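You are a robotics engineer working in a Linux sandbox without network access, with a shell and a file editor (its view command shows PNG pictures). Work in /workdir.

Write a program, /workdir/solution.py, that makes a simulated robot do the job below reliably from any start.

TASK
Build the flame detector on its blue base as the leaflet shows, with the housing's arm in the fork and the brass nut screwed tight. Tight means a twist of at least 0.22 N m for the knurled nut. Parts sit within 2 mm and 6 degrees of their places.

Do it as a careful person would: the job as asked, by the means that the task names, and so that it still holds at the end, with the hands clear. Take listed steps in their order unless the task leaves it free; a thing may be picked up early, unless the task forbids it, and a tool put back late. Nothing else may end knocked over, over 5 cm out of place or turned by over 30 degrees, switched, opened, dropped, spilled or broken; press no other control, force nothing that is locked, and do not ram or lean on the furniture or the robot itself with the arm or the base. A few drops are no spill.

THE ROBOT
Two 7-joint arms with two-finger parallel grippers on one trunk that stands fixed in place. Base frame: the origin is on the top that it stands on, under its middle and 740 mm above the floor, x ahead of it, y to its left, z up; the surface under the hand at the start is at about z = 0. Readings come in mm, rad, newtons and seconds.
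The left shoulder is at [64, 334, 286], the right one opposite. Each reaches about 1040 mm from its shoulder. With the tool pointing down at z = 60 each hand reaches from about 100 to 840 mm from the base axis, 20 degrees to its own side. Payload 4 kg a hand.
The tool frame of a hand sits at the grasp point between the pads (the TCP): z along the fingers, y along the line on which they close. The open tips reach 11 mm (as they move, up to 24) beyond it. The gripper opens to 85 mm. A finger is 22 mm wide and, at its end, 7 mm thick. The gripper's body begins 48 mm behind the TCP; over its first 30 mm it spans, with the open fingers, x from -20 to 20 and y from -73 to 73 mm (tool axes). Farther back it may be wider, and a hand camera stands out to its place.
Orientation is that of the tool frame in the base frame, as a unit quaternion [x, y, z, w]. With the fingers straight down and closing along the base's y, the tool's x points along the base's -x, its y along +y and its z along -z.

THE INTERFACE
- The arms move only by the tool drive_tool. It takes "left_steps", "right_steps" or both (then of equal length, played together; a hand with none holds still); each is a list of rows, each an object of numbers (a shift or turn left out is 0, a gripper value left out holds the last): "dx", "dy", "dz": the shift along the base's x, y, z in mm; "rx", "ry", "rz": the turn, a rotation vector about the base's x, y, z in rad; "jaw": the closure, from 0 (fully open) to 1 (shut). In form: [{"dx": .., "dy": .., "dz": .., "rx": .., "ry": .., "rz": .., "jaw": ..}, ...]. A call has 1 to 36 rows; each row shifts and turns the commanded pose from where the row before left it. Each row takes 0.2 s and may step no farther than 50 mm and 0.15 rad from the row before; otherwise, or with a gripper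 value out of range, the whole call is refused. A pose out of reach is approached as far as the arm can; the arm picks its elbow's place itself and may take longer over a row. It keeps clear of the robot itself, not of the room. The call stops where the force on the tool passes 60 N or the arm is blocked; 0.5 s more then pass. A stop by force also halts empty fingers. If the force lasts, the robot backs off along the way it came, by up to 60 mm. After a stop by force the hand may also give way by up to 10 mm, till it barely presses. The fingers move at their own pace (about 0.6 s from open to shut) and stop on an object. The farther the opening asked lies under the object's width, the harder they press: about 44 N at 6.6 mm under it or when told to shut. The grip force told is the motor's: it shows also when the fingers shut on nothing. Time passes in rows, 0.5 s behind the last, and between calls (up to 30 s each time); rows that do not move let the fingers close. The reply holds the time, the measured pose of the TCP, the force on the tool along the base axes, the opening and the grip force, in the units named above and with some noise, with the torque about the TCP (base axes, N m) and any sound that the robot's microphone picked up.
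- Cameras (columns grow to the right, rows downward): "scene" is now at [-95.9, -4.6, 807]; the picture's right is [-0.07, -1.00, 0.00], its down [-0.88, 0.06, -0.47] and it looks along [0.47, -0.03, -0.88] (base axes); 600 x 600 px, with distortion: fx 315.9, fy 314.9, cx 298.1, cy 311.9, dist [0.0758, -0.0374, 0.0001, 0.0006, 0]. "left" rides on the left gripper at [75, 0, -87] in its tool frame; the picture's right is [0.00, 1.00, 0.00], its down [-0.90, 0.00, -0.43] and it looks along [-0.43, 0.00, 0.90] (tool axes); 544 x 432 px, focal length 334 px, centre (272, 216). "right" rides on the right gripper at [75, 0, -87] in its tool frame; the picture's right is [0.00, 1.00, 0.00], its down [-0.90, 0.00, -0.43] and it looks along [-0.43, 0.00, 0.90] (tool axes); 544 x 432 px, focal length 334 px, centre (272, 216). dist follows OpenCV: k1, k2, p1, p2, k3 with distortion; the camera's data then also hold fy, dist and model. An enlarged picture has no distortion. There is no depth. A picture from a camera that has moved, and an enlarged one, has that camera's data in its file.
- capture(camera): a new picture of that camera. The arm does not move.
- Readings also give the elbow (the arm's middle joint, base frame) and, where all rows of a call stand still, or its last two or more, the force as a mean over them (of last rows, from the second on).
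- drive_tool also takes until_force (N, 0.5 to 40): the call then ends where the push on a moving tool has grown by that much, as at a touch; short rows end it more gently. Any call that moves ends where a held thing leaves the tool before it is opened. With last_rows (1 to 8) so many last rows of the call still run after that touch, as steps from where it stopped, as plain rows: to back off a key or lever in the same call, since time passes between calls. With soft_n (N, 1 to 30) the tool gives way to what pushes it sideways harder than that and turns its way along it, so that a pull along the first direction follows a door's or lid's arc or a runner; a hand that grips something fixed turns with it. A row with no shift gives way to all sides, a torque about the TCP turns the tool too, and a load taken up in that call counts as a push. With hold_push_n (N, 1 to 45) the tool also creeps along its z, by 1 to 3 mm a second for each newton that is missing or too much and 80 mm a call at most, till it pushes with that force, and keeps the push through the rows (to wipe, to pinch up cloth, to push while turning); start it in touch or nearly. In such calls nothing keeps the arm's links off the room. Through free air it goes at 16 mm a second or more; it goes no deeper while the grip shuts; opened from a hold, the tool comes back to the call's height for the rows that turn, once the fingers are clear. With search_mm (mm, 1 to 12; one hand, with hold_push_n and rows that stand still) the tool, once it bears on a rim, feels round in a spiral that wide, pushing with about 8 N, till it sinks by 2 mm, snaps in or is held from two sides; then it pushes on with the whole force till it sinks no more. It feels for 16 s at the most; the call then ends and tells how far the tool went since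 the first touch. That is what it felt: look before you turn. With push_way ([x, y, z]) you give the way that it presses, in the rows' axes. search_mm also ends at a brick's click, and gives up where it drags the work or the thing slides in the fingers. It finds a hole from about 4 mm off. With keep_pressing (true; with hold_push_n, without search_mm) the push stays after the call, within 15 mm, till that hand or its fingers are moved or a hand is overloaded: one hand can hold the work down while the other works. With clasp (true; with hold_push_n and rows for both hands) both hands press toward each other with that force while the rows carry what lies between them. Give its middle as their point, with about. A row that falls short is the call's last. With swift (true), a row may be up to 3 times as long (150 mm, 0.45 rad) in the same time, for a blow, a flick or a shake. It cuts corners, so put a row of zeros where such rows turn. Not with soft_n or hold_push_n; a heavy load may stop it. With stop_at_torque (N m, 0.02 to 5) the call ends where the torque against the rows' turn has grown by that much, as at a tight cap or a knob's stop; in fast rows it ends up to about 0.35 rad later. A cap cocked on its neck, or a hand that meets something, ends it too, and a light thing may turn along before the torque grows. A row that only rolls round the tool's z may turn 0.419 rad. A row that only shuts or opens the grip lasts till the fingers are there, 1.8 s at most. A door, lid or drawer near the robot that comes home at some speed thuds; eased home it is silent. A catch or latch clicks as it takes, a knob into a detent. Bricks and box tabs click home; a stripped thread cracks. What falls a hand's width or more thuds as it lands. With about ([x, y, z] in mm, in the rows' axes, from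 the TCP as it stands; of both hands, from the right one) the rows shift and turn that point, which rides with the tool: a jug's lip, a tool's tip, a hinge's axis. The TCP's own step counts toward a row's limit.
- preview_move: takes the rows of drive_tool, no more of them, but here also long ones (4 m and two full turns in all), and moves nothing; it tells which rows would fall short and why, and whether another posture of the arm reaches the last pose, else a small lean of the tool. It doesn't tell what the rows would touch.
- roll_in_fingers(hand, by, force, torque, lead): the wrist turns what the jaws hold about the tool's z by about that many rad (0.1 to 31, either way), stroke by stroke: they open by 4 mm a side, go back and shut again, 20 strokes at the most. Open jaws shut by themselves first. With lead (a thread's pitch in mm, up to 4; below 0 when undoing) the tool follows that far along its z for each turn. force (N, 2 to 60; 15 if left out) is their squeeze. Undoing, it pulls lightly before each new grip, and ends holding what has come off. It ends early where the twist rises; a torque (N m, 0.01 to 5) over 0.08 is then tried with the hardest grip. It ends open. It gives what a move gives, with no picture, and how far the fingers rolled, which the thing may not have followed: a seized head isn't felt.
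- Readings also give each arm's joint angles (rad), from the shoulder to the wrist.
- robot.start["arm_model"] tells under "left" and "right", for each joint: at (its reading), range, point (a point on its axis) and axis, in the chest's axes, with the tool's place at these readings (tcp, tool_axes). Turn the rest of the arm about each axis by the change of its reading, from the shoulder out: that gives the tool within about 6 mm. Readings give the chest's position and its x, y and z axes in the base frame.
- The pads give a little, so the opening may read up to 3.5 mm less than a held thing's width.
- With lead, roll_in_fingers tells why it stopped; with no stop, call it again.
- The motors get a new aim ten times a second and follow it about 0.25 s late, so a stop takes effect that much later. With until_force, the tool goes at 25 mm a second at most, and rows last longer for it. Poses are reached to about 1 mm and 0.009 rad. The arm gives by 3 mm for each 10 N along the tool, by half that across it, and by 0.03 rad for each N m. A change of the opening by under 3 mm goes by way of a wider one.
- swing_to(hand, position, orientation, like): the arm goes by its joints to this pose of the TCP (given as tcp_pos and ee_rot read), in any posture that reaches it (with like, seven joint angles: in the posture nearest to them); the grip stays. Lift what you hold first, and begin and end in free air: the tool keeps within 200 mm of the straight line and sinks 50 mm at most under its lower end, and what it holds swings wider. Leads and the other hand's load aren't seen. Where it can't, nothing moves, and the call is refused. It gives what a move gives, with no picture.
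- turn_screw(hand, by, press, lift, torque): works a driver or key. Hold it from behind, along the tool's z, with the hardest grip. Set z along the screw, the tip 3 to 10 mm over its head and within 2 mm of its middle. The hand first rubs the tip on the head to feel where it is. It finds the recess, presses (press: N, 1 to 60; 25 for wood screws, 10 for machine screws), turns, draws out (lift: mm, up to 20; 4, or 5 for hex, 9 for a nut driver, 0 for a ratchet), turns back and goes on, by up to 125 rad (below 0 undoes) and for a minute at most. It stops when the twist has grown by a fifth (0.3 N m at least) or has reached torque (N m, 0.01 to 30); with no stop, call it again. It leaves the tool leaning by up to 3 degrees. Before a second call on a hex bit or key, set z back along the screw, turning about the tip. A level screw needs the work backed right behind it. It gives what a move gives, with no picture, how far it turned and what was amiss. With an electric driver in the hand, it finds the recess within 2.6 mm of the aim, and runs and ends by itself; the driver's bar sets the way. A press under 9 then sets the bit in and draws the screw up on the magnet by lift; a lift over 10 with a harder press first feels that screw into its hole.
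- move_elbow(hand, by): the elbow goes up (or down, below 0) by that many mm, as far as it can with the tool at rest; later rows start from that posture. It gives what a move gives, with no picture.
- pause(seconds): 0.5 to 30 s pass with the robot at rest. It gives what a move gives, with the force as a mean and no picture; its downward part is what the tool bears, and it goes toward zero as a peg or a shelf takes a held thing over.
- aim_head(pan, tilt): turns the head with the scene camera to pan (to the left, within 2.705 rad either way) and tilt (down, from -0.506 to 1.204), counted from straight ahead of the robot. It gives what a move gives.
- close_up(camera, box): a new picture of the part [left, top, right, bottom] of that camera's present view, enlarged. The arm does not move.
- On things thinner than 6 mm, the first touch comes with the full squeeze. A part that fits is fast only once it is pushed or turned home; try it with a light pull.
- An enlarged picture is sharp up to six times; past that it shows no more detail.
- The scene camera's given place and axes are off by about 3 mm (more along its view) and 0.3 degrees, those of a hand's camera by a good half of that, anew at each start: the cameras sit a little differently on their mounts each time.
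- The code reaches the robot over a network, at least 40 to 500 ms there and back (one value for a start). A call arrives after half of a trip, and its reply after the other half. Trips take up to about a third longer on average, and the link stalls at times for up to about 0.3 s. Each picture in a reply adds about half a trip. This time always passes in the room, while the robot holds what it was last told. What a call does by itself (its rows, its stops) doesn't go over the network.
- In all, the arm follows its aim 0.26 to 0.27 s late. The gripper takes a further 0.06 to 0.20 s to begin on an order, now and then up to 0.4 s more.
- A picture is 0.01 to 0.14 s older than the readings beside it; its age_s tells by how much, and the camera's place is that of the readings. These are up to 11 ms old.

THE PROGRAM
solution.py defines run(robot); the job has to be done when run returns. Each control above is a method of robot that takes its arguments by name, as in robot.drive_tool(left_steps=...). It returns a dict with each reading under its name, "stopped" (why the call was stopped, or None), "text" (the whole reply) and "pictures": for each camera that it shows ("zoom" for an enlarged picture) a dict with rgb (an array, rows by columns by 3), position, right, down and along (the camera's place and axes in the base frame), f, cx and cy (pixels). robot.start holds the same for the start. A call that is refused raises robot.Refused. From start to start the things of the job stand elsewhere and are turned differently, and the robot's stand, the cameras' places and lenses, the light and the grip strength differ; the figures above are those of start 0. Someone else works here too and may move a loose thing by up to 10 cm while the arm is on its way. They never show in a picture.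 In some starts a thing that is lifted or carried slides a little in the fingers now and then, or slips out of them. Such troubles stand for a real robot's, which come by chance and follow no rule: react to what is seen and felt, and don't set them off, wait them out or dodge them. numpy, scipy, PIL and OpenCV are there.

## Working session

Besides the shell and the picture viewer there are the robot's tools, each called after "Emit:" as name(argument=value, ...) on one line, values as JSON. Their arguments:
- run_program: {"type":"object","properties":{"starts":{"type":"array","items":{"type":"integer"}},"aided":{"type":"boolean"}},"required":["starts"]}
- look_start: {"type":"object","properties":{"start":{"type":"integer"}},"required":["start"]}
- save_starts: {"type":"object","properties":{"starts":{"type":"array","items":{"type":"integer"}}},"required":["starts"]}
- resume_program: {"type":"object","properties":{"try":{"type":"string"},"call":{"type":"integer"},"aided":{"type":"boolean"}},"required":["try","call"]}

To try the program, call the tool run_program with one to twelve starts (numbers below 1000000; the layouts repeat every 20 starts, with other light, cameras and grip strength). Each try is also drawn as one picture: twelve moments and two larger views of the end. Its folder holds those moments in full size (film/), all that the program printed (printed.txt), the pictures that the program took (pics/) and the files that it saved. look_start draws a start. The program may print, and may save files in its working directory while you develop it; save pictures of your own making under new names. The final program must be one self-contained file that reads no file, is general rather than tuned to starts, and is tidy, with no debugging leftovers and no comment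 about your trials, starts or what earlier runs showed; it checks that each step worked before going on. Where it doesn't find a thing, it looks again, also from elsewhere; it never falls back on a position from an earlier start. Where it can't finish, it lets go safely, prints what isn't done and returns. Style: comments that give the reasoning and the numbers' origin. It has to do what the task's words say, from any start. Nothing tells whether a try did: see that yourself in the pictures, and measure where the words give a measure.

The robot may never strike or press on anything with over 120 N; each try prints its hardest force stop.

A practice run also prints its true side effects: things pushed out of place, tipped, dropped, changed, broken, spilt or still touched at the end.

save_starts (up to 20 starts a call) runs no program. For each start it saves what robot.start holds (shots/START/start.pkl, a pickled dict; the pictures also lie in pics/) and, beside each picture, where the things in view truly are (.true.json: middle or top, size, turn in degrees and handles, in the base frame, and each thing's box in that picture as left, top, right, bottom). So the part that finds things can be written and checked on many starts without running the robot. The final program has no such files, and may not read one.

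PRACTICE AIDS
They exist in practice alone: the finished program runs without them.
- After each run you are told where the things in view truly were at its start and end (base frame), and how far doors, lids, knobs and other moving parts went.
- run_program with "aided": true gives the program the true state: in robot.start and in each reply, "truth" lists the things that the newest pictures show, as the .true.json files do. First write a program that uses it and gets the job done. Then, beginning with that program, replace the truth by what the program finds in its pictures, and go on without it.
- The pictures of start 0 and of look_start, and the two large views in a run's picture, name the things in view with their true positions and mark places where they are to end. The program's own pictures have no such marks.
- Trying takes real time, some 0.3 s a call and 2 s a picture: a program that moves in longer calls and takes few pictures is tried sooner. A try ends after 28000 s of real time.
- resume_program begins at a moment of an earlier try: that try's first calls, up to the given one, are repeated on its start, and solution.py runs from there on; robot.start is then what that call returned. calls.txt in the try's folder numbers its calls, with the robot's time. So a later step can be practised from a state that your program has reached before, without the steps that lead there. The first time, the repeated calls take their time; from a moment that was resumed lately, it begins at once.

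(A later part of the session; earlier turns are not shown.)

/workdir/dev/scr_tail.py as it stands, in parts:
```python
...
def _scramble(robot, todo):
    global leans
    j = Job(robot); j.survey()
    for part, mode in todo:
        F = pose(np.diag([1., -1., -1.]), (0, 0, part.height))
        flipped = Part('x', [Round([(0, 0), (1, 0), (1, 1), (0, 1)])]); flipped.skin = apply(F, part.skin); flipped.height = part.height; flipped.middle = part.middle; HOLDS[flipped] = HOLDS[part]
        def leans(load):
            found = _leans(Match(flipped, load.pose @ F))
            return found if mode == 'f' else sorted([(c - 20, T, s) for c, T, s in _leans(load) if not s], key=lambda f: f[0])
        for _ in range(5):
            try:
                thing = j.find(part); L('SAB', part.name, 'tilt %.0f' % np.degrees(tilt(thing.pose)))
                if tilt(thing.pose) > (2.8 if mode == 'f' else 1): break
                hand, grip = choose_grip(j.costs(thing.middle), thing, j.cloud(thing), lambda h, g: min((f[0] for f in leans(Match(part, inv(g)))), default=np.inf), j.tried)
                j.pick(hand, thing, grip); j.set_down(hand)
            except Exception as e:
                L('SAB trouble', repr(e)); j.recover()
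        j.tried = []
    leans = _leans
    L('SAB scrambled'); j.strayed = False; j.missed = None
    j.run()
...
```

```bash
cd /workdir; sed -i 's/HOLDS\[flipped\] = HOLDS\[part\]/HOLDS[flipped] = HOLDS_BELOW[part]; HOLDS_BELOW[flipped] = HOLDS[part]/' dev/scr_tail.py; grep -n "PREVIEW\|TROUBLE" runs/025_start80/log.txt runs/025_start89/log.txt | cut -c1-330; n=$(grep -n "TROUBLE in travel" runs/025_start80/log.txt | cut -d: -f1); sed -n "$((n-30)),$((n+3))p" runs/025_start80/log.txt | cut -c1-200 | grep -v PREVIEW
```

```text
runs/025_start80/log.txt:396:   PREVIEW left hand would fall short: row 26, 27, 28, 29, 30 (row 26: joint 7 at its end (1 is at the shoulder); short by 28.0 mm and 0.105 rad; another posture of the arm reaches the last pose)
runs/025_start80/log.txt:397:   PREVIEW left hand would fall short: row 25, 26, 27, 28, 29 (row 25: joint 7 at its end (1 is at the shoulder); short by 24.0 mm and 0.087 rad; another posture of the arm reaches the last pose)
runs/025_start80/log.txt:398:   PREVIEW left hand would fall short: row 25, 26, 27, 28, 29 (row 25: joint 7 at its end (1 is at the shoulder); short by 26.0 mm and 0.105 rad; another posture of the arm reaches the last pose)
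runs/025_start80/log.txt:399:   PREVIEW left hand would fall short: row 25, 26, 27, 28, 29 (row 25: joint 6, 7 at its end (1 is at the shoulder); short by 30.0 mm and 0.105 rad; another posture of the arm reaches the last pose)
runs/025_start80/log.txt:400:   PREVIEW left hand would fall short: row 23, 24, 25, 26, 27, 28 (row 23: joint 6, 7 at its end (1 is at the shoulder); short by 11.0 mm and 0.035 rad; another posture of the arm reaches the last pose)
runs/025_start80/log.txt:401:   PREVIEW left hand would fall short: row 26, 27, 28, 29, 30 (row 26: joint 7 at its end (1 is at the shoulder); short by 28.0 mm and 0.105 rad; another posture of the arm reaches the last pose)
runs/025_start80/log.txt:402:   PREVIEW left hand would fall short: row 25, 26, 27, 28, 29 (row 25: joint 7 at its end (1 is at the shoulder); short by 25.0 mm and 0.105 rad; another posture of the arm reaches the last pose)
runs/025_start80/log.txt:403:   PREVIEW left hand would fall short: row 25, 26, 27, 28, 29 (row 25: joint 6, 7 at its end (1 is at the shoulder); short by 27.0 mm and 0.105 rad; another posture of the arm reaches the last pose)
runs/025_start80/log.txt:404:   PREVIEW left hand would fall short: row 25, 26, 27, 28, 29, 32 (row 25: joint 6, 7 at its end (1 is at the shoulder); short by 30.0 mm and 0.105 rad; another posture of the arm reaches the last pose)
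runs/025_start80/log.txt:405:   PREVIEW left hand would fall short: row 23, 24, 25, 26, 27, 28 (row 23: joint 6, 7 at its end (1 is at the shoulder); short by 11.0 mm and 0.035 rad; another posture of the arm reaches the last pose)
runs/025_start80/log.txt:406:   PREVIEW left hand would fall short: row 25, 26, 27, 28, 29, 30 (row 25: joint 7 at its end (1 is at the shoulder); short by 10.0 mm and 0.052 rad; another posture of the arm reaches the last pose)
runs/025_start80/log.txt:407:   PREVIEW left hand would fall short: row 24, 25, 26, 27, 28, 29 (row 24: joint 7 at its end (1 is at the shoulder); short by 8.0 mm and 0.035 rad; another posture of the arm reaches the last pose)
runs/025_start80/log.txt:408:   PREVIEW left hand would fall short: row 24, 25, 26, 27, 28, 29 (row 24: joint 6, 7 at its end (1 is at the shoulder); short by 10.0 mm and 0.035 rad; another posture of the arm reaches the last pose)
runs/025_start80/log.txt:409:   PREVIEW left hand would fall short: row 24, 25, 26, 27, 28, 29 (row 24: joint 6, 7 at its end (1 is at the shoulder); short by 14.0 mm and 0.052 rad; another posture of the arm reaches the last pose)
runs/025_start80/log.txt:410:   PREVIEW left hand would fall short: row 23, 24, 25, 26, 27, 28 (row 23: joint 6, 7 at its end (1 is at the shoulder); short by 21.0 mm and 0.087 rad; another posture of the arm reaches the last pose)
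runs/025_start80/log.txt:411:   PREVIEW left hand would fall short: row 24, 25, 26, 27, 28, 29, 30 (row 24: the arm would meet the robot's body; short by 9.0 mm and 0.035 rad; another posture of the arm reaches the last pose)
runs/025_start80/log.txt:412:   PREVIEW left hand would fall short: row 23, 24, 25, 26, 27, 28, 29 (row 23: the arm would meet the robot's body; short by 5.0 mm and 0.017 rad; another posture of the arm reaches the last pose)
runs/025_start80/log.txt:413:   PREVIEW left hand would fall short: row 23, 24, 25, 26, 27, 28, 29 (row 23: the arm would meet the robot's body; short by 7.0 mm and 0.035 rad; another posture of the arm reaches the last pose)
runs/025_start80/log.txt:414:   PREVIEW left hand would fall short: row 23, 24, 25, 26, 27, 28, 29 (row 23: the arm would meet the robot's body; short by 7.0 mm and 0.035 rad; another posture of the arm reaches the last pose)
runs/025_start80/log.txt:415:   PREVIEW left hand would fall short: row 23, 24, 25, 26, 27, 28, 30, 31, 32, 33, 34 (row 23: joint 6, 7 at its end (1 is at the shoulder); short by 13.0 mm and 0.052 rad; another posture of the arm reaches the last pose)
runs/025_start80/log.txt:416:   PREVIEW left hand would fall short: row 24, 25, 26, 27, 28, 29, 30 (row 24: the arm would meet the robot's body; short by 15.0 mm and 0.052 rad; another posture of the arm reaches the last pose)
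runs/025_start80/log.txt:417:   PREVIEW left hand would fall short: row 19, 20, 21, 22 (row 19: the arm would meet the robot's body; short by 38.0 mm and 0.157 rad; another posture of the arm reaches the last pose)
runs/025_start80/log.txt:418:   PREVIEW left hand would fall short: row 23, 24, 25, 26, 27, 28, 29 (row 23: the arm would meet the robot's body; short by 13.0 mm and 0.052 rad; another posture of the arm reaches the last pose)
runs/025_start80/log.txt:419:   PREVIEW left hand would fall short: row 24, 25, 26, 27, 28, 29, 30, 31, 32 (row 24: joint 6, 7 at its end (1 is at the shoulder); short by 16.0 mm and 0.07 rad; another posture of the arm reaches the last pose)
runs/025_start80/log.txt:420:   PREVIEW left hand would fall short: row 19, 20, 21, 22, 23, 24 (row 19: joint 6, 7 at its end (1 is at the shoulder); short by 49.0 mm and 0.209 rad; another posture of the arm reaches the last pose)
runs/025_start80/log.txt:421:   PREVIEW left hand would fall short: row 20, 21, 22, 23 (row 20: joint 7 at its end (1 is at the shoulder); short by 17.0 mm and 0.035 rad; another posture of the arm reaches the last pose)
runs/025_start80/log.txt:422:   PREVIEW left hand would fall short: row 19, 20, 21, 22 (row 19: joint 7 at its end (1 is at the shoulder); short by 43.0 mm and 0.07 rad; another posture of the arm reaches the last pose)
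runs/025_start80/log.txt:423:   PREVIEW left hand would fall short: row 19, 20, 21, 22, 23 (row 19: joint 6, 7 at its end (1 is at the shoulder); short by 15.0 mm and 0.035 rad; another posture of the arm reaches the last pose)
runs/025_start80/log.txt:424:   PREVIEW left hand would fall short: row 19, 20, 21, 22, 23 (row 19: joint 6, 7 at its end (1 is at the shoulder); short by 49.0 mm and 0.087 rad; another posture of the arm reaches the last pose)
runs/025_start80/log.txt:425:   PREVIEW left hand would fall short: row 18, 19, 20, 21, 22, 23, 24 (row 18: joint 6, 7 at its end (1 is at the shoulder); short by 31.0 mm and 0.052 rad; another posture of the arm reaches the last pose)
runs/025_start80/log.txt:426:   PREVIEW left hand would fall short: row 28, 29, 30, 31, 32 (row 28: joint 6, 7 at its end (1 is at the shoulder); short by 31.0 mm and 0.105 rad; another posture of the arm reaches the last pose)
runs/025_start80/log.txt:427:   PREVIEW left hand would fall short: row 28, 29, 30, 31, 32 (row 28: joint 6, 7 at its end (1 is at the shoulder); short by 31.0 mm and 0.105 rad; another posture of the arm reaches the last pose)
runs/025_start80/log.txt:428:   PREVIEW left hand would fall short: row 27, 28, 29, 30, 31 (row 27: joint 6, 7 at its end (1 is at the shoulder); short by 28.0 mm and 0.105 rad; another posture of the arm reaches the last pose)
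runs/025_start80/log.txt:429:   PREVIEW left hand would fall short: row 26, 27, 28, 29, 30, 31 (row 26: joint 7 at its end (1 is at the shoulder); short by 4.0 mm and 0.017 rad; another posture of the arm reaches the last pose)
runs/025_start80/log.txt:430:   PREVIEW left hand would fall short: row 13, 14, 15, 16, 17, 18, 19 (row 13: joint 6, 7 at its end (1 is at the shoulder); short by 12.0 mm and 0.035 rad; another posture of the arm reaches the last pose)
runs/025_start80/log.txt:431:   PREVIEW left hand would fall short: row 28, 29, 30, 31, 32 (row 28: joint 6, 7 at its end (1 is at the shoulder); short by 32.0 mm and 0.105 rad; another posture of the arm reaches the last pose)
runs/025_start80/log.txt:432:   PREVIEW left hand would fall short: row 28, 29, 30, 31, 32 (row 28: joint 6, 7 at its end (1 is at the shoulder); short by 32.0 mm and 0.105 rad; another posture of the arm reaches the last pose)
runs/025_start80/log.txt:433:   PREVIEW left hand would fall short: row 27, 28, 29, 30, 31 (row 27: joint 6, 7 at its end (1 is at the shoulder); short by 28.0 mm and 0.105 rad; another posture of the arm reaches the last pose)
runs/025_start80/log.txt:434:   PREVIEW left hand would fall short: row 26, 27, 28, 29, 30, 31, 35 (row 26: joint 6, 7 at its end (1 is at the shoulder); short by 3.0 mm and 0.017 rad; another posture of the arm reaches the last pose)
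runs/025_start80/log.txt:435:   PREVIEW left hand would fall short: row 13, 14, 15, 16, 17, 18, 19 (row 13: joint 6, 7 at its end (1 is at the shoulder); short by 12.0 mm and 0.052 rad; another posture of the arm reaches the last pose)
runs/025_start80/log.txt:436:   PREVIEW left hand would fall short: row 27, 28, 29, 30, 31, 32 (row 27: joint 7 at its end (1 is at the shoulder); short by 14.0 mm and 0.052 rad; another posture of the arm reaches the last pose)
runs/025_start80/log.txt:437:   PREVIEW left hand would fall short: row 27, 28, 29, 30, 31, 32 (row 27: joint 7 at its end (1 is at the shoulder); short by 14.0 mm and 0.052 rad; another posture of the arm reaches the last pose)
runs/025_start80/log.txt:438:   PREVIEW left hand would fall short: row 26, 27, 28, 29, 30, 31 (row 26: joint 6, 7 at its end (1 is at the shoulder); short by 10.0 mm and 0.035 rad; another posture of the arm reaches the last pose)
runs/025_start80/log.txt:439:   PREVIEW left hand would fall short: row 26, 27, 28, 29, 30, 31 (row 26: joint 6, 7 at its end (1 is at the shoulder); short by 15.0 mm and 0.07 rad; another posture of the arm reaches the last pose)
runs/025_start80/log.txt:440:   PREVIEW left hand would fall short: row 13, 14, 15, 16, 17, 18, 19 (row 13: joint 6, 7 at its end (1 is at the shoulder); short by 24.0 mm and 0.105 rad; another posture of the arm reaches the last pose)
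runs/025_start80/log.txt:441:   PREVIEW left hand would fall short: row 26, 27, 28, 29, 30, 31, 32 (row 26: the arm would meet the robot's body; short by 13.0 mm and 0.052 rad; another posture of the arm reaches the last pose)
runs/025_start80/log.txt:442:   PREVIEW left hand would fall short: row 26, 27, 28, 29, 30, 31, 32 (row 26: the arm would meet the robot's body; short by 13.0 mm and 0.052 rad; another posture of the arm reaches the last pose)
runs/025_start80/log.txt:443:   PREVIEW left hand would fall short: row 25, 26, 27, 28, 29, 30, 31 (row 25: the arm would meet the robot's body; short by 8.0 mm and 0.035 rad; another posture of the arm reaches the last pose)
runs/025_start80/log.txt:444:   PREVIEW left hand would fall short: row 25, 26, 27, 28, 29, 30, 31, 32, 33, 34, 35 (row 25: the arm would meet the robot's body; short by 6.0 mm and 0.017 rad; another posture of the arm reaches the last pose)
runs/025_start80/log.txt:445:   PREVIEW left hand would fall short: row 13, 14, 15, 16, 17, 18, 19 (row 13: joint 6, 7 at its end (1 is at the shoulder); short by 15.0 mm and 0.052 rad; another posture of the arm reaches the last pose)
runs/025_start80/log.txt:446:   PREVIEW left hand would fall short: row 26, 27, 28, 29, 30, 31, 32 (row 26: the arm would meet the robot's body; short by 18.0 mm and 0.07 rad; another posture of the arm reaches the last pose)
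runs/025_start80/log.txt:447:   PREVIEW left hand would fall short: row 26, 27, 28, 29, 30, 31, 32 (row 26: the arm would meet the robot's body; short by 18.0 mm and 0.07 rad; another posture of the arm reaches the last pose)
runs/025_start80/log.txt:448:   PREVIEW left hand would fall short: row 20, 21, 22, 23, 24 (row 20: the arm would meet the robot's body; short by 40.0 mm and 0.157 rad; another posture of the arm reaches the last pose)
runs/025_start80/log.txt:449:   PREVIEW left hand would fall short: row 26, 27, 28, 29, 30, 31, 32, 33, 34, 35 (row 26: joint 6, 7 at its end (1 is at the shoulder); short by 17.0 mm and 0.07 rad; another posture of the arm reaches the last pose)
runs/025_start80/log.txt:450:   PREVIEW left hand would fall short: row 20, 21, 22, 23, 24, 25, 26 (row 20: joint 6, 7 at its end (1 is at the shoulder); short by 26.0 mm and 0.105 rad; another posture of the arm reaches the last pose)
runs/025_start80/log.txt:451:   PREVIEW left hand would fall short: row 21, 22, 23, 24, 25 (row 21: joint 6, 7 at its end (1 is at the shoulder); short by 19.0 mm and 0.035 rad; another posture of the arm reaches the last pose)
runs/025_start80/log.txt:452:   PREVIEW left hand would fall short: row 21, 22, 23, 24, 25 (row 21: joint 6, 7 at its end (1 is at the shoulder); short by 19.0 mm and 0.035 rad; another posture of the arm reaches the last pose)
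runs/025_start80/log.txt:453:   PREVIEW left hand would fall short: row 20, 21, 22, 23, 24 (row 20: joint 6, 7 at its end (1 is at the shoulder); short by 45.0 mm and 0.087 rad; another posture of the arm reaches the last pose)
runs/025_start80/log.txt:454:   PREVIEW left hand would fall short: row 20, 21, 22, 23, 24, 25 (row 20: joint 6, 7 at its end (1 is at the shoulder); short by 20.0 mm and 0.035 rad; another posture of the arm reaches the last pose)
runs/025_start80/log.txt:455:   PREVIEW left hand would fall short: row 20, 21, 22, 23, 24, 25, 26 (row 20: joint 6, 7 at its end (1 is at the shoulder); short by 62.0 mm and 0.122 rad; another posture of the arm reaches the last pose)
runs/025_start80/log.txt:456:!! TROUBLE in travel the left hand has no clear way
runs/025_start89/log.txt:583:   PREVIEW left hand would fall short: row 14, 15, 16, 17, 18, 19, 20, 21 (row 14: joint 6, 7 at its end (1 is at the shoulder); short by 8.0 mm and 0.035 rad; another posture of the arm reaches the last pose)
runs/025_start89/log.txt:584:   PREVIEW left hand would fall short: row 14, 15, 16, 17, 18, 19, 20, 21 (row 14: joint 6, 7 at its end (1 is at the shoulder); short by 8.0 mm and 0.035 rad; another posture of the arm reaches the last pose)
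runs/025_start89/log.txt:585:   PREVIEW left hand would fall short: row 14, 15, 16, 17, 18, 19, 20, 21 (row 14: joint 6, 7 at its end (1 is at the shoulder); short by 8.0 mm and 0.035 rad; another posture of the arm reaches the last pose)
runs/025_start89/log.txt:586:   PREVIEW left hand would fall short: row 16, 17, 18, 19, 20, 21, 22, 23 (row 16: joint 6, 7 at its end (1 is at the shoulder); short by 10.0 mm and 0.052 rad; another posture of the arm reaches the last pose)
runs/025_start89/log.txt:587:   PREVIEW left hand would fall short: row 18, 19, 20, 21, 22, 23, 24, 25 (row 18: joint 6, 7 at its end (1 is at the shoulder); short by 18.0 mm and 0.105 rad; another posture of the arm reaches the last pose)
runs/025_start89/log.txt:588:   PREVIEW left hand would fall short: row 14, 15, 16, 17, 18, 19, 20, 21 (row 14: joint 6, 7 at its end (1 is at the shoulder); short by 8.0 mm and 0.052 rad; another posture of the arm reaches the last pose)
runs/025_start89/log.txt:589:   PREVIEW left hand would fall short: row 14, 15, 16, 17, 18, 19, 20, 21 (row 14: joint 6, 7 at its end (1 is at the shoulder); short by 8.0 mm and 0.052 rad; another posture of the arm reaches the last pose)
runs/025_start89/log.txt:590:   PREVIEW left hand would fall short: row 14, 15, 16, 17, 18, 19, 20, 21 (row 14: joint 6, 7 at its end (1 is at the shoulder); short by 8.0 mm and 0.052 rad; another posture of the arm reaches the last pose)
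runs/025_start89/log.txt:591:   PREVIEW left hand would fall short: row 16, 17, 18, 19, 20, 21, 22, 23 (row 16: joint 6, 7 at its end (1 is at the shoulder); short by 11.0 mm and 0.07 rad; another posture of the arm reaches the last pose)
runs/025_start89/log.txt:592:   PREVIEW left hand would fall short: row 18, 19, 20, 21, 22, 23, 24, 25 (row 18: joint 6, 7 at its end (1 is at the shoulder); short by 18.0 mm and 0.105 rad; another posture of the arm reaches the last pose)
runs/025_start89/log.txt:593:   PREVIEW left hand would fall short: row 18, 19, 20, 21, 22, 23, 24, 25, 26, 27, 28, 29, 30, 31 (row 18: joint 6, 7 at its end (1 is at the shoulder); short by 7.0 mm and 0.035 rad; another posture of the arm reaches the last pose)
runs/025_start89/log.txt:594:   PREVIEW left hand would fall short: row 18, 19, 20, 21, 22, 23, 24, 25, 26, 27, 28, 29, 30, 31 (row 18: joint 6, 7 at its end (1 is at the shoulder); short by 7.0 mm and 0.035 rad; another posture of the arm reaches the last pose)
runs/025_start89/log.txt:595:   PREVIEW left hand would fall short: row 18, 19, 20, 21, 22, 23, 24, 25, 26, 27, 28, 29, 30, 31 (row 18: joint 6, 7 at its end (1 is at the shoulder); short by 7.0 mm and 0.035 rad; another posture of the arm reaches the last pose)
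runs/025_start89/log.txt:596:   PREVIEW left hand would fall short: row 20, 21, 22, 23, 24, 25, 26, 27, 28, 29, 30, 31, 32, 33 (row 20: joint 6, 7 at its end (1 is at the shoulder); short by 14.0 mm and 0.052 rad; another posture of the arm reaches the last pose)
runs/025_start89/log.txt:597:   PREVIEW left hand would fall short: row 21, 22, 23, 24, 25, 26, 27, 28, 29, 30, 31, 32, 33, 34, 35 (row 21: joint 6, 7 at its end (1 is at the shoulder); short by 9.0 mm and 0.035 rad; another posture of the arm reaches the last pose)
runs/025_start89/log.txt:598:   PREVIEW left hand would fall short: row 16, 17, 18, 19, 20, 21 (row 16: joint 6, 7 at its end (1 is at the shoulder); short by 26.0 mm and 0.14 rad; another posture of the arm reaches the last pose)
runs/025_start89/log.txt:599:   PREVIEW left hand would fall short: row 16, 17, 18, 19, 20, 21 (row 16: joint 6, 7 at its end (1 is at the shoulder); short by 26.0 mm and 0.14 rad; another posture of the arm reaches the last pose)
runs/025_start89/log.txt:600:   PREVIEW left hand would fall short: row 16, 17, 18, 19, 20, 21 (row 16: joint 6, 7 at its end (1 is at the shoulder); short by 26.0 mm and 0.14 rad; another posture of the arm reaches the last pose)
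runs/025_start89/log.txt:601:   PREVIEW left hand would fall short: row 18, 19, 20, 21, 22, 23 (row 18: joint 6, 7 at its end (1 is at the shoulder); short by 27.0 mm and 0.14 rad; another posture of the arm reaches the last pose)
runs/025_start89/log.txt:602:   PREVIEW left hand would fall short: row 19, 20, 21, 22, 23, 24, 25 (row 19: joint 6, 7 at its end (1 is at the shoulder); short by 9.0 mm and 0.052 rad; another posture of the arm reaches the last pose)
runs/025_start89/log.txt:603:   PREVIEW left hand would fall short: row 21, 22, 23, 24, 25, 26, 27, 28, 29, 30, 31 (row 21: joint 6, 7 at its end (1 is at the shoulder); short by 19.0 mm and 0.07 rad; another posture of the arm reaches the last pose)
runs/025_start89/log.txt:604:   PREVIEW left hand would fall short: row 21, 22, 23, 24, 25, 26, 27, 28, 29, 30, 31 (row 21: joint 6, 7 at its end (1 is at the shoulder); short by 19.0 mm and 0.07 rad; another posture of the arm reaches the last pose)
runs/025_start89/log.txt:605:   PREVIEW left hand would fall short: row 21, 22, 23, 24, 25, 26, 27, 28, 29, 30, 31 (row 21: joint 6, 7 at its end (1 is at the shoulder); short by 19.0 mm and 0.07 rad; another posture of the arm reaches the last pose)
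runs/025_start89/log.txt:606:   PREVIEW left hand would fall short: row 22, 23, 24, 25, 26, 27, 28, 29, 30, 31, 32, 33 (row 22: joint 6, 7 at its end (1 is at the shoulder); short by 4.0 mm and 0.017 rad; another posture of the arm reaches the last pose)
runs/025_start89/log.txt:607:   PREVIEW left hand would fall short: row 24, 25, 26, 27, 28, 29, 30, 31, 32, 33, 34, 35 (row 24: joint 6, 7 at its end (1 is at the shoulder); short by 12.0 mm and 0.052 rad; another posture of the arm reaches the last pose)
runs/025_start89/log.txt:608:   PREVIEW left hand would fall short: row 12, 13, 14, 15, 16, 17, 18, 19, 20, 21, 22, 23, 24, 25, 26, 27, 28, 29, 30, 31 (row 12: joint 6, 7 at its end (1 is at the shoulder); short by 23.0 mm and 0.07 rad; another posture of the arm reache
runs/025_start89/log.txt:609:   PREVIEW left hand would fall short: row 12, 13, 14, 15, 16, 17, 18, 19, 20, 21, 22, 23, 24, 25, 26, 27, 28, 29, 30, 31 (row 12: joint 6, 7 at its end (1 is at the shoulder); short by 23.0 mm and 0.07 rad; another posture of the arm reache
runs/025_start89/log.txt:610:   PREVIEW left hand would fall short: row 12, 13, 14, 15, 16, 17, 18, 19, 20, 21, 22, 23, 24, 25, 26, 27, 28, 29, 30, 31 (row 12: joint 6, 7 at its end (1 is at the shoulder); short by 23.0 mm and 0.07 rad; another posture of the arm reache
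runs/025_start89/log.txt:611:   PREVIEW left hand would fall short: row 13, 14, 15, 16, 17, 18, 19, 20, 21, 22, 23, 24, 25, 26, 27, 28, 29, 30, 31, 32, 33 (row 13: joint 6, 7 at its end (1 is at the shoulder); short by 4.0 mm and 0.035 rad; another posture of the arm re
runs/025_start89/log.txt:612:   PREVIEW left hand would fall short: row 15, 16, 17, 18, 19, 20, 21, 22, 23, 24, 25, 26, 27, 28, 29, 30, 31, 32, 33, 34, 35 (row 15: joint 6, 7 at its end (1 is at the shoulder); short by 16.0 mm and 0.105 rad; another posture of the arm r
runs/025_start89/log.txt:613:   PREVIEW left hand would fall short: row 16, 17, 18, 19, 20, 21, 22, 23 (row 16: joint 6, 7 at its end (1 is at the shoulder); short by 17.0 mm and 0.087 rad; another posture of the arm reaches the last pose)
runs/025_start89/log.txt:614:   PREVIEW left hand would fall short: row 16, 17, 18, 19, 20, 21, 22, 23 (row 16: joint 6, 7 at its end (1 is at the shoulder); short by 17.0 mm and 0.087 rad; another posture of the arm reaches the last pose)
runs/025_start89/log.txt:615:   PREVIEW left hand would fall short: row 16, 17, 18, 19, 20, 21, 22, 23 (row 16: joint 6, 7 at its end (1 is at the shoulder); short by 17.0 mm and 0.087 rad; another posture of the arm reaches the last pose)
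runs/025_start89/log.txt:616:   PREVIEW left hand would fall short: row 16, 17, 18, 19, 20, 21, 22, 23 (row 16: joint 6, 7 at its end (1 is at the shoulder); short by 17.0 mm and 0.087 rad; another posture of the arm reaches the last pose)
runs/025_start89/log.txt:617:   PREVIEW left hand would fall short: row 18, 19, 20, 21, 22, 23, 24, 25, 26 (row 18: joint 6, 7 at its end (1 is at the shoulder); short by 3.0 mm and 0.017 rad; another posture of the arm reaches the last pose)
runs/025_start89/log.txt:618:   PREVIEW left hand would fall short: row 16, 17, 18, 19, 20, 21, 22, 23 (row 16: joint 6, 7 at its end (1 is at the shoulder); short by 18.0 mm and 0.105 rad; another posture of the arm reaches the last pose)
runs/025_start89/log.txt:619:   PREVIEW left hand would fall short: row 16, 17, 18, 19, 20, 21, 22, 23 (row 16: joint 6, 7 at its end (1 is at the shoulder); short by 18.0 mm and 0.105 rad; another posture of the arm reaches the last pose)
runs/025_start89/log.txt:620:   PREVIEW left hand would fall short: row 16, 17, 18, 19, 20, 21, 22, 23 (row 16: joint 6, 7 at its end (1 is at the shoulder); short by 18.0 mm and 0.105 rad; another posture of the arm reaches the last pose)
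runs/025_start89/log.txt:621:   PREVIEW left hand would fall short: row 16, 17, 18, 19, 20, 21, 22, 23 (row 16: joint 6, 7 at its end (1 is at the shoulder); short by 18.0 mm and 0.105 rad; another posture of the arm reaches the last pose)
runs/025_start89/log.txt:622:   PREVIEW left hand would fall short: row 18, 19, 20, 21, 22, 23, 24, 25, 26 (row 18: joint 6, 7 at its end (1 is at the shoulder); short by 4.0 mm and 0.017 rad; another posture of the arm reaches the last pose)
runs/025_start89/log.txt:623:   PREVIEW left hand would fall short: row 19, 20, 21, 22, 23, 24, 25, 26, 27, 28, 29, 30, 31, 32, 33 (row 19: joint 6, 7 at its end (1 is at the shoulder); short by 5.0 mm and 0.017 rad; another posture of the arm reaches the last pose)
runs/025_start89/log.txt:624:   PREVIEW left hand would fall short: row 19, 20, 21, 22, 23, 24, 25, 26, 27, 28, 29, 30, 31, 32, 33 (row 19: joint 6, 7 at its end (1 is at the shoulder); short by 5.0 mm and 0.017 rad; another posture of the arm reaches the last pose)
runs/025_start89/log.txt:625:   PREVIEW left hand would fall short: row 19, 20, 21, 22, 23, 24, 25, 26, 27, 28, 29, 30, 31, 32, 33 (row 19: joint 6, 7 at its end (1 is at the shoulder); short by 5.0 mm and 0.017 rad; another posture of the arm reaches the last pose)
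runs/025_start89/log.txt:626:   PREVIEW left hand would fall short: row 19, 20, 21, 22, 23, 24, 25, 26, 27, 28, 29, 30, 31, 32, 33 (row 19: joint 6, 7 at its end (1 is at the shoulder); short by 5.0 mm and 0.017 rad; another posture of the arm reaches the last pose)
runs/025_start89/log.txt:627:   PREVIEW left hand would fall short: row 11, 12, 13, 14, 15, 16, 17, 18, 19 (row 11: joint 6, 7 at its end (1 is at the shoulder); short by 20.0 mm and 0.07 rad; another posture of the arm reaches the last pose)
runs/025_start89/log.txt:628:   PREVIEW left hand would fall short: row 17, 18, 19, 20, 21, 22, 23 (row 17: joint 6, 7 at its end (1 is at the shoulder); short by 10.0 mm and 0.052 rad; another posture of the arm reaches the last pose)
runs/025_start89/log.txt:629:   PREVIEW left hand would fall short: row 17, 18, 19, 20, 21, 22, 23 (row 17: joint 6, 7 at its end (1 is at the shoulder); short by 10.0 mm and 0.052 rad; another posture of the arm reaches the last pose)
runs/025_start89/log.txt:630:   PREVIEW left hand would fall short: row 17, 18, 19, 20, 21, 22, 23 (row 17: joint 6, 7 at its end (1 is at the shoulder); short by 10.0 mm and 0.052 rad; another posture of the arm reaches the last pose)
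runs/025_start89/log.txt:631:   PREVIEW left hand would fall short: row 17, 18, 19, 20, 21, 22, 23 (row 17: joint 6, 7 at its end (1 is at the shoulder); short by 10.0 mm and 0.052 rad; another posture of the arm reaches the last pose)
runs/025_start89/log.txt:632:   PREVIEW left hand would fall short: row 20, 21, 22, 23, 24, 25, 26 (row 20: joint 6, 7 at its end (1 is at the shoulder); short by 20.0 mm and 0.105 rad; another posture of the arm reaches the last pose)
runs/025_start89/log.txt:633:   PREVIEW left hand would fall short: row 22, 23, 24, 25, 26, 27, 28, 29, 30, 31, 32, 33 (row 22: joint 6, 7 at its end (1 is at the shoulder); short by 15.0 mm and 0.052 rad; another posture of the arm reaches the last pose)
runs/025_start89/log.txt:634:   PREVIEW left hand would fall short: row 22, 23, 24, 25, 26, 27, 28, 29, 30, 31, 32, 33 (row 22: joint 6, 7 at its end (1 is at the shoulder); short by 15.0 mm and 0.052 rad; another posture of the arm reaches the last pose)
runs/025_start89/log.txt:635:   PREVIEW left hand would fall short: row 22, 23, 24, 25, 26, 27, 28, 29, 30, 31, 32, 33 (row 22: joint 6, 7 at its end (1 is at the shoulder); short by 15.0 mm and 0.052 rad; another posture of the arm reaches the last pose)
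runs/025_start89/log.txt:636:   PREVIEW left hand would fall short: row 22, 23, 24, 25, 26, 27, 28, 29, 30, 31, 32, 33 (row 22: joint 6, 7 at its end (1 is at the shoulder); short by 15.0 mm and 0.052 rad; another posture of the arm reaches the last pose)
runs/025_start89/log.txt:637:   PREVIEW left hand would fall short: row 12, 13, 14, 15, 16, 17, 18, 19 (row 12: joint 6, 7 at its end (1 is at the shoulder); short by 8.0 mm and 0.035 rad; another posture of the arm reaches the last pose)
runs/025_start89/log.txt:638:   PREVIEW left hand would fall short: row 13, 14, 15, 16, 17, 18, 19, 20, 21, 22, 23, 24, 25, 26, 27, 28, 29, 30, 31, 32, 33 (row 13: joint 6, 7 at its end (1 is at the shoulder); short by 9.0 mm and 0.052 rad; another posture of the arm re
runs/025_start89/log.txt:639:   PREVIEW left hand would fall short: row 13, 14, 15, 16, 17, 18, 19, 20, 21, 22, 23, 24, 25, 26, 27, 28, 29, 30, 31, 32, 33 (row 13: joint 6, 7 at its end (1 is at the shoulder); short by 9.0 mm and 0.052 rad; another posture of the arm re
runs/025_start89/log.txt:640:   PREVIEW left hand would fall short: row 13, 14, 15, 16, 17, 18, 19, 20, 21, 22, 23, 24, 25, 26, 27, 28, 29, 30, 31, 32, 33 (row 13: joint 6, 7 at its end (1 is at the shoulder); short by 9.0 mm and 0.052 rad; another posture of the arm re
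runs/025_start89/log.txt:641:   PREVIEW left hand would fall short: row 13, 14, 15, 16, 17, 18, 19, 20, 21, 22, 23, 24, 25, 26, 27, 28, 29, 30, 31, 32, 33 (row 13: joint 6, 7 at its end (1 is at the shoulder); short by 9.0 mm and 0.052 rad; another posture of the arm re
runs/025_start89/log.txt:642:   PREVIEW left hand would fall short: row 8, 9, 10, 11, 12, 13, 14, 15, 16, 17, 18, 19 (row 8: joint 6, 7 at its end (1 is at the shoulder); short by 13.0 mm and 0.105 rad; another posture of the arm reaches the last pose)
!! TROUBLE in travel the left hand has no clear way
> recover
> survey
    base 0.59 528 [242.9  18.5  -0. ] t0.0 h-63
```

```bash
cd /workdir; cat src/p1_shapes.py src/p2_models.py
```

```text
"""Builds the flame detector: jet, housing, ring, tube, ring, chimney and nut, in the leaflet's order.

Every part is found by matching the edges of a 3D model to the pictures: roughly in a survey by the
head camera, then exactly with a hand camera. The steel parts mirror the mat, so edges are used
rather than colour. Lengths are in mm, angles in rad, and poses are 4 x 4 matrices.
"""
import itertools
from collections import namedtuple
from contextlib import suppress
from functools import cached_property, lru_cache

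import cv2
import numpy as np
from numpy.lib.stride_tricks import sliding_window_view
from scipy.spatial import cKDTree
from scipy.spatial.transform import Rotation

UP = np.array([0., 0., 1.])


# ---------------------------------------------------------------- poses

def pose(R=np.eye(3), p=(0, 0, 0)):
    T = np.eye(4)
    T[:3, :3], T[:3, 3] = R, p
    return T


def shift(x=0., y=0., z=0.):
    return pose(p=(x, y, z))


def turn(vector):
    return cv2.Rodrigues(np.asarray(vector, float))[0]


def spin(angle):
    return pose(turn((0, 0, angle)))


def rotvec(R):
    return Rotation.from_matrix(R[:3, :3]).as_rotvec()


def inv(T):
    return pose(T[:3, :3].T, -T[:3, :3].T @ T[:3, 3])


def apply(T, points):
    return np.asarray(points, float) @ T[:3, :3].T + T[:3, 3]


def nudge(x):
    """The pose of a small shift x[:3] and turn x[3:]."""
    return pose(turn(x[3:]), x[:3])


def unit(v):
    return v / np.maximum(np.linalg.norm(v, axis=-1, keepdims=True), 1e-12)


def angle(a, b):
    return float(np.arccos(np.clip(unit(a) @ unit(b), -1, 1)))


def swing(a, b):
    """The shortest turn that takes direction a to direction b."""
    axis = np.cross(a, b)
    if np.linalg.norm(axis) < 1e-9:
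        axis = np.cross(a, (1, 0, 0) if abs(a[0]) < .9 else (0, 1, 0))
    return turn(unit(axis) * angle(a, b))


def tilt(T):
    return angle(T[:3, 2], UP)


def heading(v):
    return float(np.arctan2(v[1], v[0]))


def wrap(a):
    return (a + np.pi) % (2 * np.pi) - np.pi


def around(count):
    return np.arange(count) * 2 * np.pi / count


# ---------------------------------------------------------------- solids

def line(a, b, gap):
    """Points about gap apart on the line from a to b, and its direction at each."""
    a, b = np.asarray(a, float), np.asarray(b, float)
    n = max(1, round(np.linalg.norm(b - a) / gap))
    return a + np.outer((np.arange(n) + .5) / n, b - a), np.tile(unit(b - a), (n, 1))


class Round:
    """A turned solid: its profile runs anticlockwise through (radius, height); soft corners show no edge."""

    def __init__(self, profile, at=np.eye(4), soft=()):
        self.profile, self.at, self.soft = np.array(profile, float), at, soft
        self.z0 = self.profile[:, 1].min()
        # A raster of the profile in 0.1 mm cells, shrunk by one so that grazing rays pass.
        cells = np.round((self.profile - (0, self.z0)) * 10).astype(np.int32) + (0, 1)
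        solid = np.zeros(cells.max(0)[::-1] + 2, np.uint8)
        self.solid = cv2.erode(cv2.fillPoly(solid, [cells], 1), np.ones((3, 3), np.uint8)) > 0
        r, z1 = self.profile.max(0)
        self.box = np.array([(-r, -r, self.z0), (r, r, z1)])

    def holds(self, P):
        r = np.minimum(np.hypot(P[..., 0], P[..., 1]) * 10 + .5, self.solid.shape[1] - 1)
        z = np.clip((P[..., 2] - self.z0) * 10 + 1.5, 0, self.solid.shape[0] - 1)
        return self.solid[z.astype(int), r.astype(int)]

    def edges(self, eye, gap):
        for i, ((r, z), (r2, z2)) in enumerate(zip(self.profile, np.roll(self.profile, -1, 0))):
            if r > 0 and i not in self.soft:
                a = around(max(8, int(2 * np.pi * r / gap)))
                c, s = np.cos(a), np.sin(a)
                yield np.c_[r * c, r * s, z + 0 * a], np.c_[-s, c, 0 * a]
            if z2 - z > 1.4:  # an outer wall, longer than a chamfer: its two outlines, where the sight grazes it
                k = (r + (r2 - r) / (z2 - z) * (eye[2] - z)) / max(np.hypot(*eye[:2]), 1e-6)
                for a in heading(eye) + np.arccos(k) * np.array([-1, 1]) if abs(k) < .98 else ():
                    c, s = np.cos(a), np.sin(a)
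                    yield line((r * c, r * s, z), (r2 * c, r2 * s, z2), gap)

    def skin(self, gap):
        rims = [line((*a, 0), (*b, 0), gap)[0][:, :2] for a, b in zip(self.profile, np.roll(self.profile, -1, 0))]
        return np.array([(r * np.cos(a), r * np.sin(a), z) for r, z in np.vstack([self.profile, *rims])
                         for a in around(max(1, int(2 * np.pi * r / gap) + 1))])


class Prism:
    """A solid with a convex, anticlockwise outline between two heights."""

    def __init__(self, corners, z0, z1, at=np.eye(4)):
        self.corners, self.at = np.array(corners, float), at
        side = np.roll(self.corners, -1, 0) - self.corners
        self.normals = unit(np.c_[side[:, 1], -side[:, 0]])
        self.reach = (self.normals * self.corners).sum(1)
        self.box = np.array([(*self.corners.min(0), z0), (*self.corners.max(0), z1)])

    def holds(self, P):
        inside = (P[..., 2] > self.box[0, 2] + .1) & (P[..., 2] < self.box[1, 2] - .1)
        return inside & (P[..., :2] @ self.normals.T < self.reach - .1).all(-1)

    def edges(self, eye, gap):
        z0, z1 = self.box[:, 2]
        for a, b in zip(self.corners, np.roll(self.corners, -1, 0)):
            yield line((*a, z0), (*b, z0), gap)
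            yield line((*a, z1), (*b, z1), gap)
            if z1 - z0 > 1:
                yield line((*a, z0), (*a, z1), gap)

    def skin(self, gap):
        axes = [np.linspace(a, b, int((b - a) / gap) + 2) for a, b in self.box.T]
        P, middle = np.stack(np.meshgrid(*axes), -1).reshape(-1, 3), self.box[:, :2].mean(0)
        P = P[(P[:, None] == self.box).any((1, 2))]  # the faces of its bounding box, which are then drawn in
        beyond = ((P[:, :2] - middle) @ self.normals.T / (self.reach - self.normals @ middle)).max(1, keepdims=True)
        return np.c_[middle + (P[:, :2] - middle) / np.maximum(beyond, 1), P[:, 2]]


def block(x0, x1, y0, y1, z0, z1, at=np.eye(4)):
    return Prism([(x0, y0), (x1, y0), (x1, y1), (x0, y1)], z0, z1, at)


def placed(solids, T):
    """Solids with their poses, when the thing that they make up stands at T."""
    return [(solid, T @ solid.at) for solid in solids]


def unhidden(P, eye, things):
    """Which of the points P can be seen from eye past the placed solids."""
    seen = np.ones(len(P), bool)
    for solid, T in things:
        start = apply(inv(T), P)
        way = unit(apply(inv(T), eye) - start) + 1e-9
        # Only the stretch of each ray inside the solid's bounding box is probed, finest at its start.
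        cuts = (solid.box[:, None] - start) / way
        near, far = np.maximum(cuts.min(0).max(1), .45), cuts.max(0).min(1)
        i = np.flatnonzero(seen & (far > near))
        steps = near[i, None] + (far - near)[i, None] * np.linspace(.03, .99, 28) ** 1.6
        seen[i] = ~solid.holds(start[i, None] + way[i, None] * steps[..., None]).any(1)
    return seen


def outline(things, eye, gap, screens=()):
    """Points on the edges of the placed solids that eye sees, and the edges' directions there."""
    P, D = [], []
    for solid, T in things:
        for p, d in solid.edges(apply(inv(T), eye), gap):
            P.append(apply(T, p))
            D.append(d @ T[:3, :3].T)
    P, D = np.vstack(P), np.vstack(D)
    seen = unhidden(P, eye, [*things, *screens])
    return P[seen], D[seen]


# ---------------------------------------------------------------- the things, as measured in close-ups

class Part:
    """A part's model: z runs along its axis, from the end that goes down."""

    def __init__(self, name, turned, details=(), folds=0, coarse=None, gap=3.5):
        self.name, self.solids = name, [*turned, *details]
        self.coarse = coarse or turned  # a stand-in that looks the same at every spin
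        self.folds = folds  # how often it repeats in a turn about its axis; 0 if the spin does not show
        self.skin = np.vstack([apply(s.at, s.skin(gap)) for s in self.solids])
        self.height = self.skin[:, 2].max()
        self.middle = np.array([0, 0, self.height / 2])
        self.reach = np.linalg.norm(self.skin - self.middle, axis=1).max()
        self.over = pose(np.diag([1., -1., -1.]), (0, 0, self.height))  # turns it upside down
        self.plain = Part(name, self.coarse, gap=gap) if details else self


def rod(radius, z0, z1, at=np.eye(4)):
    return Round([(0, z0), (radius, z0), (radius, z1), (0, z1)], at)


PLATE_TOP = 14.
LABEL = block(-50.2, 50.2, -50.2, -36, PLATE_TOP, 14.15)
BASE = Part('base', [
    Round([(0, 25.6), (26.9, 25.6), (26.9, 39), (26.1, 40), (11, 40), (11, 47.5), (9.5, 49), (4.9, 49), (4, 48), (4, 20),
           (0, 20)])], [
    block(-69.8, 69.8, -54.7, 54.7, 2, PLATE_TOP), block(-27.7, 27.7, -27.7, 27.7, PLATE_TOP, 25.6), LABEL,
    *[Round([(0, PLATE_TOP), (2.95, PLATE_TOP), (2.95, 64), (1.15, 65.7), (0, 65.7)], shift(40, y)) for y in (-8.8, 8.8)],  # the fork
    *[Round([(1.5, PLATE_TOP), (3.2, PLATE_TOP), (3.2, 15.3), (1.5, 15.3)], shift(x, y), soft=(0, 1))
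      for x in (-58, 58) for y in (-43, 43)]], folds=1)
JET_ENDS = [Round([(0, 0), (3.1, 0), (3.6, .6), (3.6, 13.8), (0, 13.8)]),
            Round([(0, 23.5), (2.92, 23.5), (2.92, 27.9), (1.08, 34.4), (0, 34.4)], soft=(2,))]
JET = Part('flame jet', JET_ENDS, [Prism([(6.88 * np.cos(a), 6.88 * np.sin(a)) for a in around(6) + np.pi / 6], 13.8, 23.5)],
           folds=6, coarse=[*JET_ENDS, rod(6.5, 13.8, 23.5)])
HOUSING = Part('housing', [
    Round([(12.5, 0), (16.2, 0), (17, .9), (17, 29.2), (16.55, 30), (16.55, 48.6), (15.5, 50), (12.9, 50), (11.95, 49),
           (11.95, 32.5), (7, 32.5), (7, 28.6), (11.55, 28.6), (11.55, 1)], soft=(1, 4, 5))], [
    Round([(0, 16.2), (4.95, 16.2), (4.95, 49.5), (2.8, 49.5), (2.8, 57.5), (0, 57.5)],
          pose(turn((0, np.pi / 2, 0)), (0, 0, 17)), soft=(1,))], folds=1)
ARM = Part('arm', HOUSING.solids[1:])
ARM_TIP = [(x, y, 17) for x in (54.5, 56.5) for y in (-1.5, 0, 1.5)]  # points in its brass end
RING = Part('insulator ring', [
    Round([(7.3, 0), (10.7, 0), (11.5, .8), (11.5, 7.2), (10.7, 8), (7.3, 8), (6.47, 7.2), (6.47, .8)])])
TUBE = Part('collector tube', [
    Round([(4.05, 0), (5.2, 0), (5.94, .8), (5.94, 12.1), (10.93, 12.1), (10.93, 13.8), (5.94, 13.8), (5.94, 35.1),
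           (5.2, 36), (4.05, 36)])])
CHIMNEY = Part('castle chimney', [
    Round([(6.6, 0), (14.92, 0), (14.92, 2.7), (10.95, 2.7), (10.95, 23.1), (10.2, 24), (6.6, 24)])],
    [block(7.1, 9.9, -2.9, 2.9, 24, 29, spin(a)) for a in around(4)], folds=4)
NUT = Part('knurled nut', [
    Round([(17.2, 0), (20.3, 0), (21.15, .8), (21.15, 14.2), (20, 15), (11.75, 15), (11.75, 11.8), (17.2, 11.8)], soft=(1, 3))])

# How each part is held: its width there, the height on its axis of the middle of the grip, and how far the
# finger tips reach past that. They stay just clear of the boss, the housing's step and rim, and the flanges.
HOLDS = {JET: (12, 19.5, 4), HOUSING: (33, 40, 8.5), RING: (23, 5, 3), TUBE: (12, 30, 6.5), CHIMNEY: (22, 14, 8),
         NUT: (42, 8, 5)}
HOLDS_BELOW = {**HOLDS, TUBE: (12, 5.5, 5), CHIMNEY: (30, 1.4, 6)}  # from the lower end, the flanges bar the way to those

# The leaflet's steps. Heights are those of the part's lower end over the base's underside: seat where it belongs,
# entry where it first meets its guide, and latest where it is held well enough by that to be let go.
Step = namedtuple('Step', 'part guide seat entry latest')
STEPS = [Step(JET, BASE, 35, 49, 43), Step(HOUSING, BASE, 40, 54, 44), Step(RING, HOUSING, 72.4, 90, 88.6),
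         Step(TUBE, HOUSING, 68.3, 81, 77.5), Step(RING, TUBE, 82.1, 104.3, 97), Step(CHIMNEY, TUBE, 90.1, 104.3, 98),
         Step(NUT, CHIMNEY, 86, 107.5, 94)]
RIM = 90.  # the top of the housing
NUT_HOME, LEAD = 81.5, 1.5  # where the nut's lip meets the chimney's flange, and the pitch of its thread
TIGHT = .32  # N m: the 0.22 asked for, and a margin for the wrist's noise of 0.02

# What else stands on the table; each has its front toward -y.
BOARD_TOP = 8.
SLAB = [block(-75, 75, -85, 85, 0, BOARD_TOP), block(-45.4, 45.4, -81.7, -70.5, BOARD_TOP, 8.15)]
SOCKETS = Part('sockets', [Round([(a, BOARD_TOP), (b, BOARD_TOP), (b, z), (a, z)], shift(x, -34.3))
                           for x, a, b, z in ((-38, 4.3, 8, 22), (38.4, 6.4, 10.2, 20.5))])
BOARD = Part('board', SLAB, gap=3)
SOCKET_BOARD = Part('board with sockets', SLAB + SOCKETS.solids, gap=3)
BOXES = [Part('wipes', [block(-60, 60, -57.5, 57.5, 0, 80), rod(24, 80, 80.2)], gap=10),
         Part('gloves', [block(-65, 65, -60, 60, 0, 70), rod(24, 70, 70.2)], gap=10)]
TISSUE = rod(28, 70, 110).skin(10)  # it sticks out of each box
CABINET = block(-500, 200, 115, 365, 0, 170).skin(25)  # where the table ends, to the left of the wipes
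LEAN = pose(turn((1.068, 0, 0)), (0, 0, 2))  # the leaflet leans back by 0.55 mm per mm from its lower edge
LEAFLET = Part('leaflet', [block(-210, 210, 0, 300, -2, 0, LEAN)],
               coarse=[block(x, x + 82, 0, 135, -2, 0, LEAN) for x in np.linspace(-209, 127, 5)], gap=10)

# The robot's trunk: its foot and the bracket on that, the arms' feet, and the pole that leans back to the head.
TRUNK = [rod(48, 0, 45), block(-40, 32, -34, 34, 45, 86), block(-40, 72, -27, 27, 86, 106),
         *[rod(50, 0, 340, shift(60, y)) for y in (-332, 332)]]
BODY = np.vstack([apply(s.at, s.skin(6)) for s in TRUNK[:3]] +
                 [apply(s.at, s.skin(14)) for s in (*TRUNK[3:], rod(18, 100, 700, pose(turn((0, -.13, 0)), (15, 0, 0))))])


def tip_reach(opening):
    """How far the finger tips reach beyond the TCP, as felt by touching the table."""
    return float(np.interp(opening, (0, 12, 23, 34, 42, 60, 85), (23.9, 24.2, 24, 23.2, 22.2, 19, 10.8)))


def hand_boxes(opening):
    """Boxes (low corner, high corner) round the hand, in the tool frame."""
    w, t = opening / 2, tip_reach(opening)
    finger = [((-11, w, t - 38), (11, w + 7.5, t)),  # pad
              ((-8, w, t - 38), (8, w + 14, t - 7)),  # its backing
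              ((-15, w, t - 54), (15, w + 26, t - 38))]  # its joint
    mirrored = [((a[0], -b[1], a[2]), (b[0], -a[1], b[2])) for a, b in finger]
    knuckles = 64 + opening * .11  # 73 when fully open
    return np.array(finger + mirrored + [
        ((-20, -knuckles, -105), (20, knuckles, t - 54)),
        ((-20, -42, -80), (20, 42, -48)),  # palm
        ((-32, -42, -105), (32, 42, -80)), ((-39, -42, -145), (39, 42, -105)),  # gripper body
        ((30, -28, -130), (102, 28, -68)),  # camera
        ((-48, -48, -190), (85, 48, -140)),  # wrist with its bulge
        ((-48, -48, -360), (48, 48, -190))], float)


def lowest(T, boxes):
    """The height of each box's lowest corner, when they are carried at T."""
    return T[2, 3] + (boxes * T[2, :3]).min(1).sum(1)


def clearance(T, boxes, cloud):
    """How far each of the boxes, carried at T, stays from the points of cloud and from the table."""
    gaps = lowest(T, boxes)
    P = apply(inv(T), cloud).astype(np.float32)
    P = P[((P > boxes[:, 0].min(0) - 30) & (P < boxes[:, 1].max(0) + 30)).all(1)]
    for i, (low, high) in enumerate(boxes if len(P) else ()):
        out = np.maximum(low - P, P - high)
        gaps[i] = min(gaps[i], (np.linalg.norm(np.maximum(out, 0), axis=1) + np.minimum(out.max(1), 0)).min())
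    return np.minimum(gaps, 30)
```

```bash
cd /workdir; grep -v PREVIEW runs/025_start80/log.txt | grep -B14 -A1 "TROUBLE in travel" | cut -c1-190 | sed 's/  */ /g'; echo; sed -n 570,582p runs/025_start89/log.txt | cut -c1-190| sed 's/  */ /g'; sed -n '643,$p' runs/025_start89/log.txt | grep -v PREVIEW | cut -c1-190| sed 's/  */ /g'; sed -n 30,50p runs/025_start80/calls.txt | cut -c1-100 | head -5
```

```text
> inspect right collector tube
 v67 inspect tube sh 0.71 sc 62 [243.8 19.6 68.1] t0.0 h-64 moved [ 0. -0. -0.]
 (false test)
 v68 inspect ring sh 0.43 sc 4 [243.4 20.1 85.5] t9.3 h-64 moved [ 0.6 -0.6 3.6]
> build insulator ring
> find insulator ring
 #383 settle x0 [ 272. -351.1 134.6] t0.6 h113 err [-0. -0.6 0.2] q3 -1.11 q7 1.66
 recognise v69 insulator ring sh 0.79 sc 120 [ 271.7 -350.2 0.2] t0.3 h112 tilt 0
> plan insulator ring insulator ring
 grip ('left', '[ 0. 0. 26.] t0.0 h68', 'world', '[ 271.7 -350.3 26. ] t0.0 h179') cpu 7.9
 (plan cpu 8)
> pick left insulator ring 
> rise right
 #387 t640 r swing n0 -> [ 300.1 -480.1 360.3] t0.3 h0 err [ 0.1 -80.1 60.3] rot 0.3 F [ 0.8 -0.2 -0.4] op 70.4 gf 0 q3 -0.05 q7 0.58 
!! TROUBLE in travel the left hand has no clear way
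> recover

 #600 t974 l drive n5 {'until_force': 5} -> [215.8 -76.1 111.5] t0.2 h30 err [0.3 0.4 0.5] rot 0.2 F [0.6 0. 0. ] op 56.0 gf 0 q3 -0.16 q7 -1.83 
 #603 settle x3 [215.5 -77.2 111.5] t0.2 h30 err [ 0. -0.7 0.5] q3 -0.16 q7 -1.84
 #604 t1044 l roll_ n0 {'by': 31, 'torque': 0.32} -> [217. -74.2 108.3] t0.3 h80 err [ 1.5 2.3 -2.7] rot 49.8 F [ 0.2 -0.2 -1. ] op 63.1 gf 0 q3 -1.21 q7 2.84 
['stopped', 'text', 't', 'chest position', 'chest axes', 'head pan, tilt', 'fingers rolled', 'strokes', 'pictures']
 fingers rolled: 17.977 strokes: 6
 #605 t1069 l roll_ n0 {'by': 31, 'torque': 0.32} -> [216. -74.4 108.7] t0.4 h173 err [-1. -0.2 0.4] rot 92.9 F [ 0.1 -0.4 -0.2] op 63.1 gf 0 q3 -0.84 q7 1.47 the twist at the wrist rose
 fingers rolled: 1.344 strokes: 3 stopped: the twist at the wrist rose to the torque asked for
 #606 t1081 l roll_ n0 {'by': 31, 'torque': 0.32} -> [214.4 -74. 108.8] t0.3 h164 err [-1.6 0.4 0.1] rot 8.3 F [ 0.4 0. -0.4] op 61.3 gf 0 q3 -0.87 q7 1.58 the twist at the wrist rose 
 fingers rolled: 0.035 strokes: 2 stopped: the twist at the wrist rose to the torque asked for
> inspect left knurled nut 
 v99 inspect nut sh 0.75 sc 96 [215.3 -74.6 82.4] t0.4 h80 moved [-0.2 0.2 1. ]
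> leave
> rise left
 #672 t1108 l swing n0 -> [299.8 480. 359.8] t0.2 h-0 err [ 84.9 554. 19.8] rot 164.5 F [-0.2 0.3 -0.8] op 70.1 gf 0 q3 -0.00 q7 0.57 
calls 672 cpu 404.296250883
30 60.4 s close_up
31 62.7 s drive_tool
32 63.5 s drive_tool
33 63.6 s preview_move
34 66.6 s drive_tool
```

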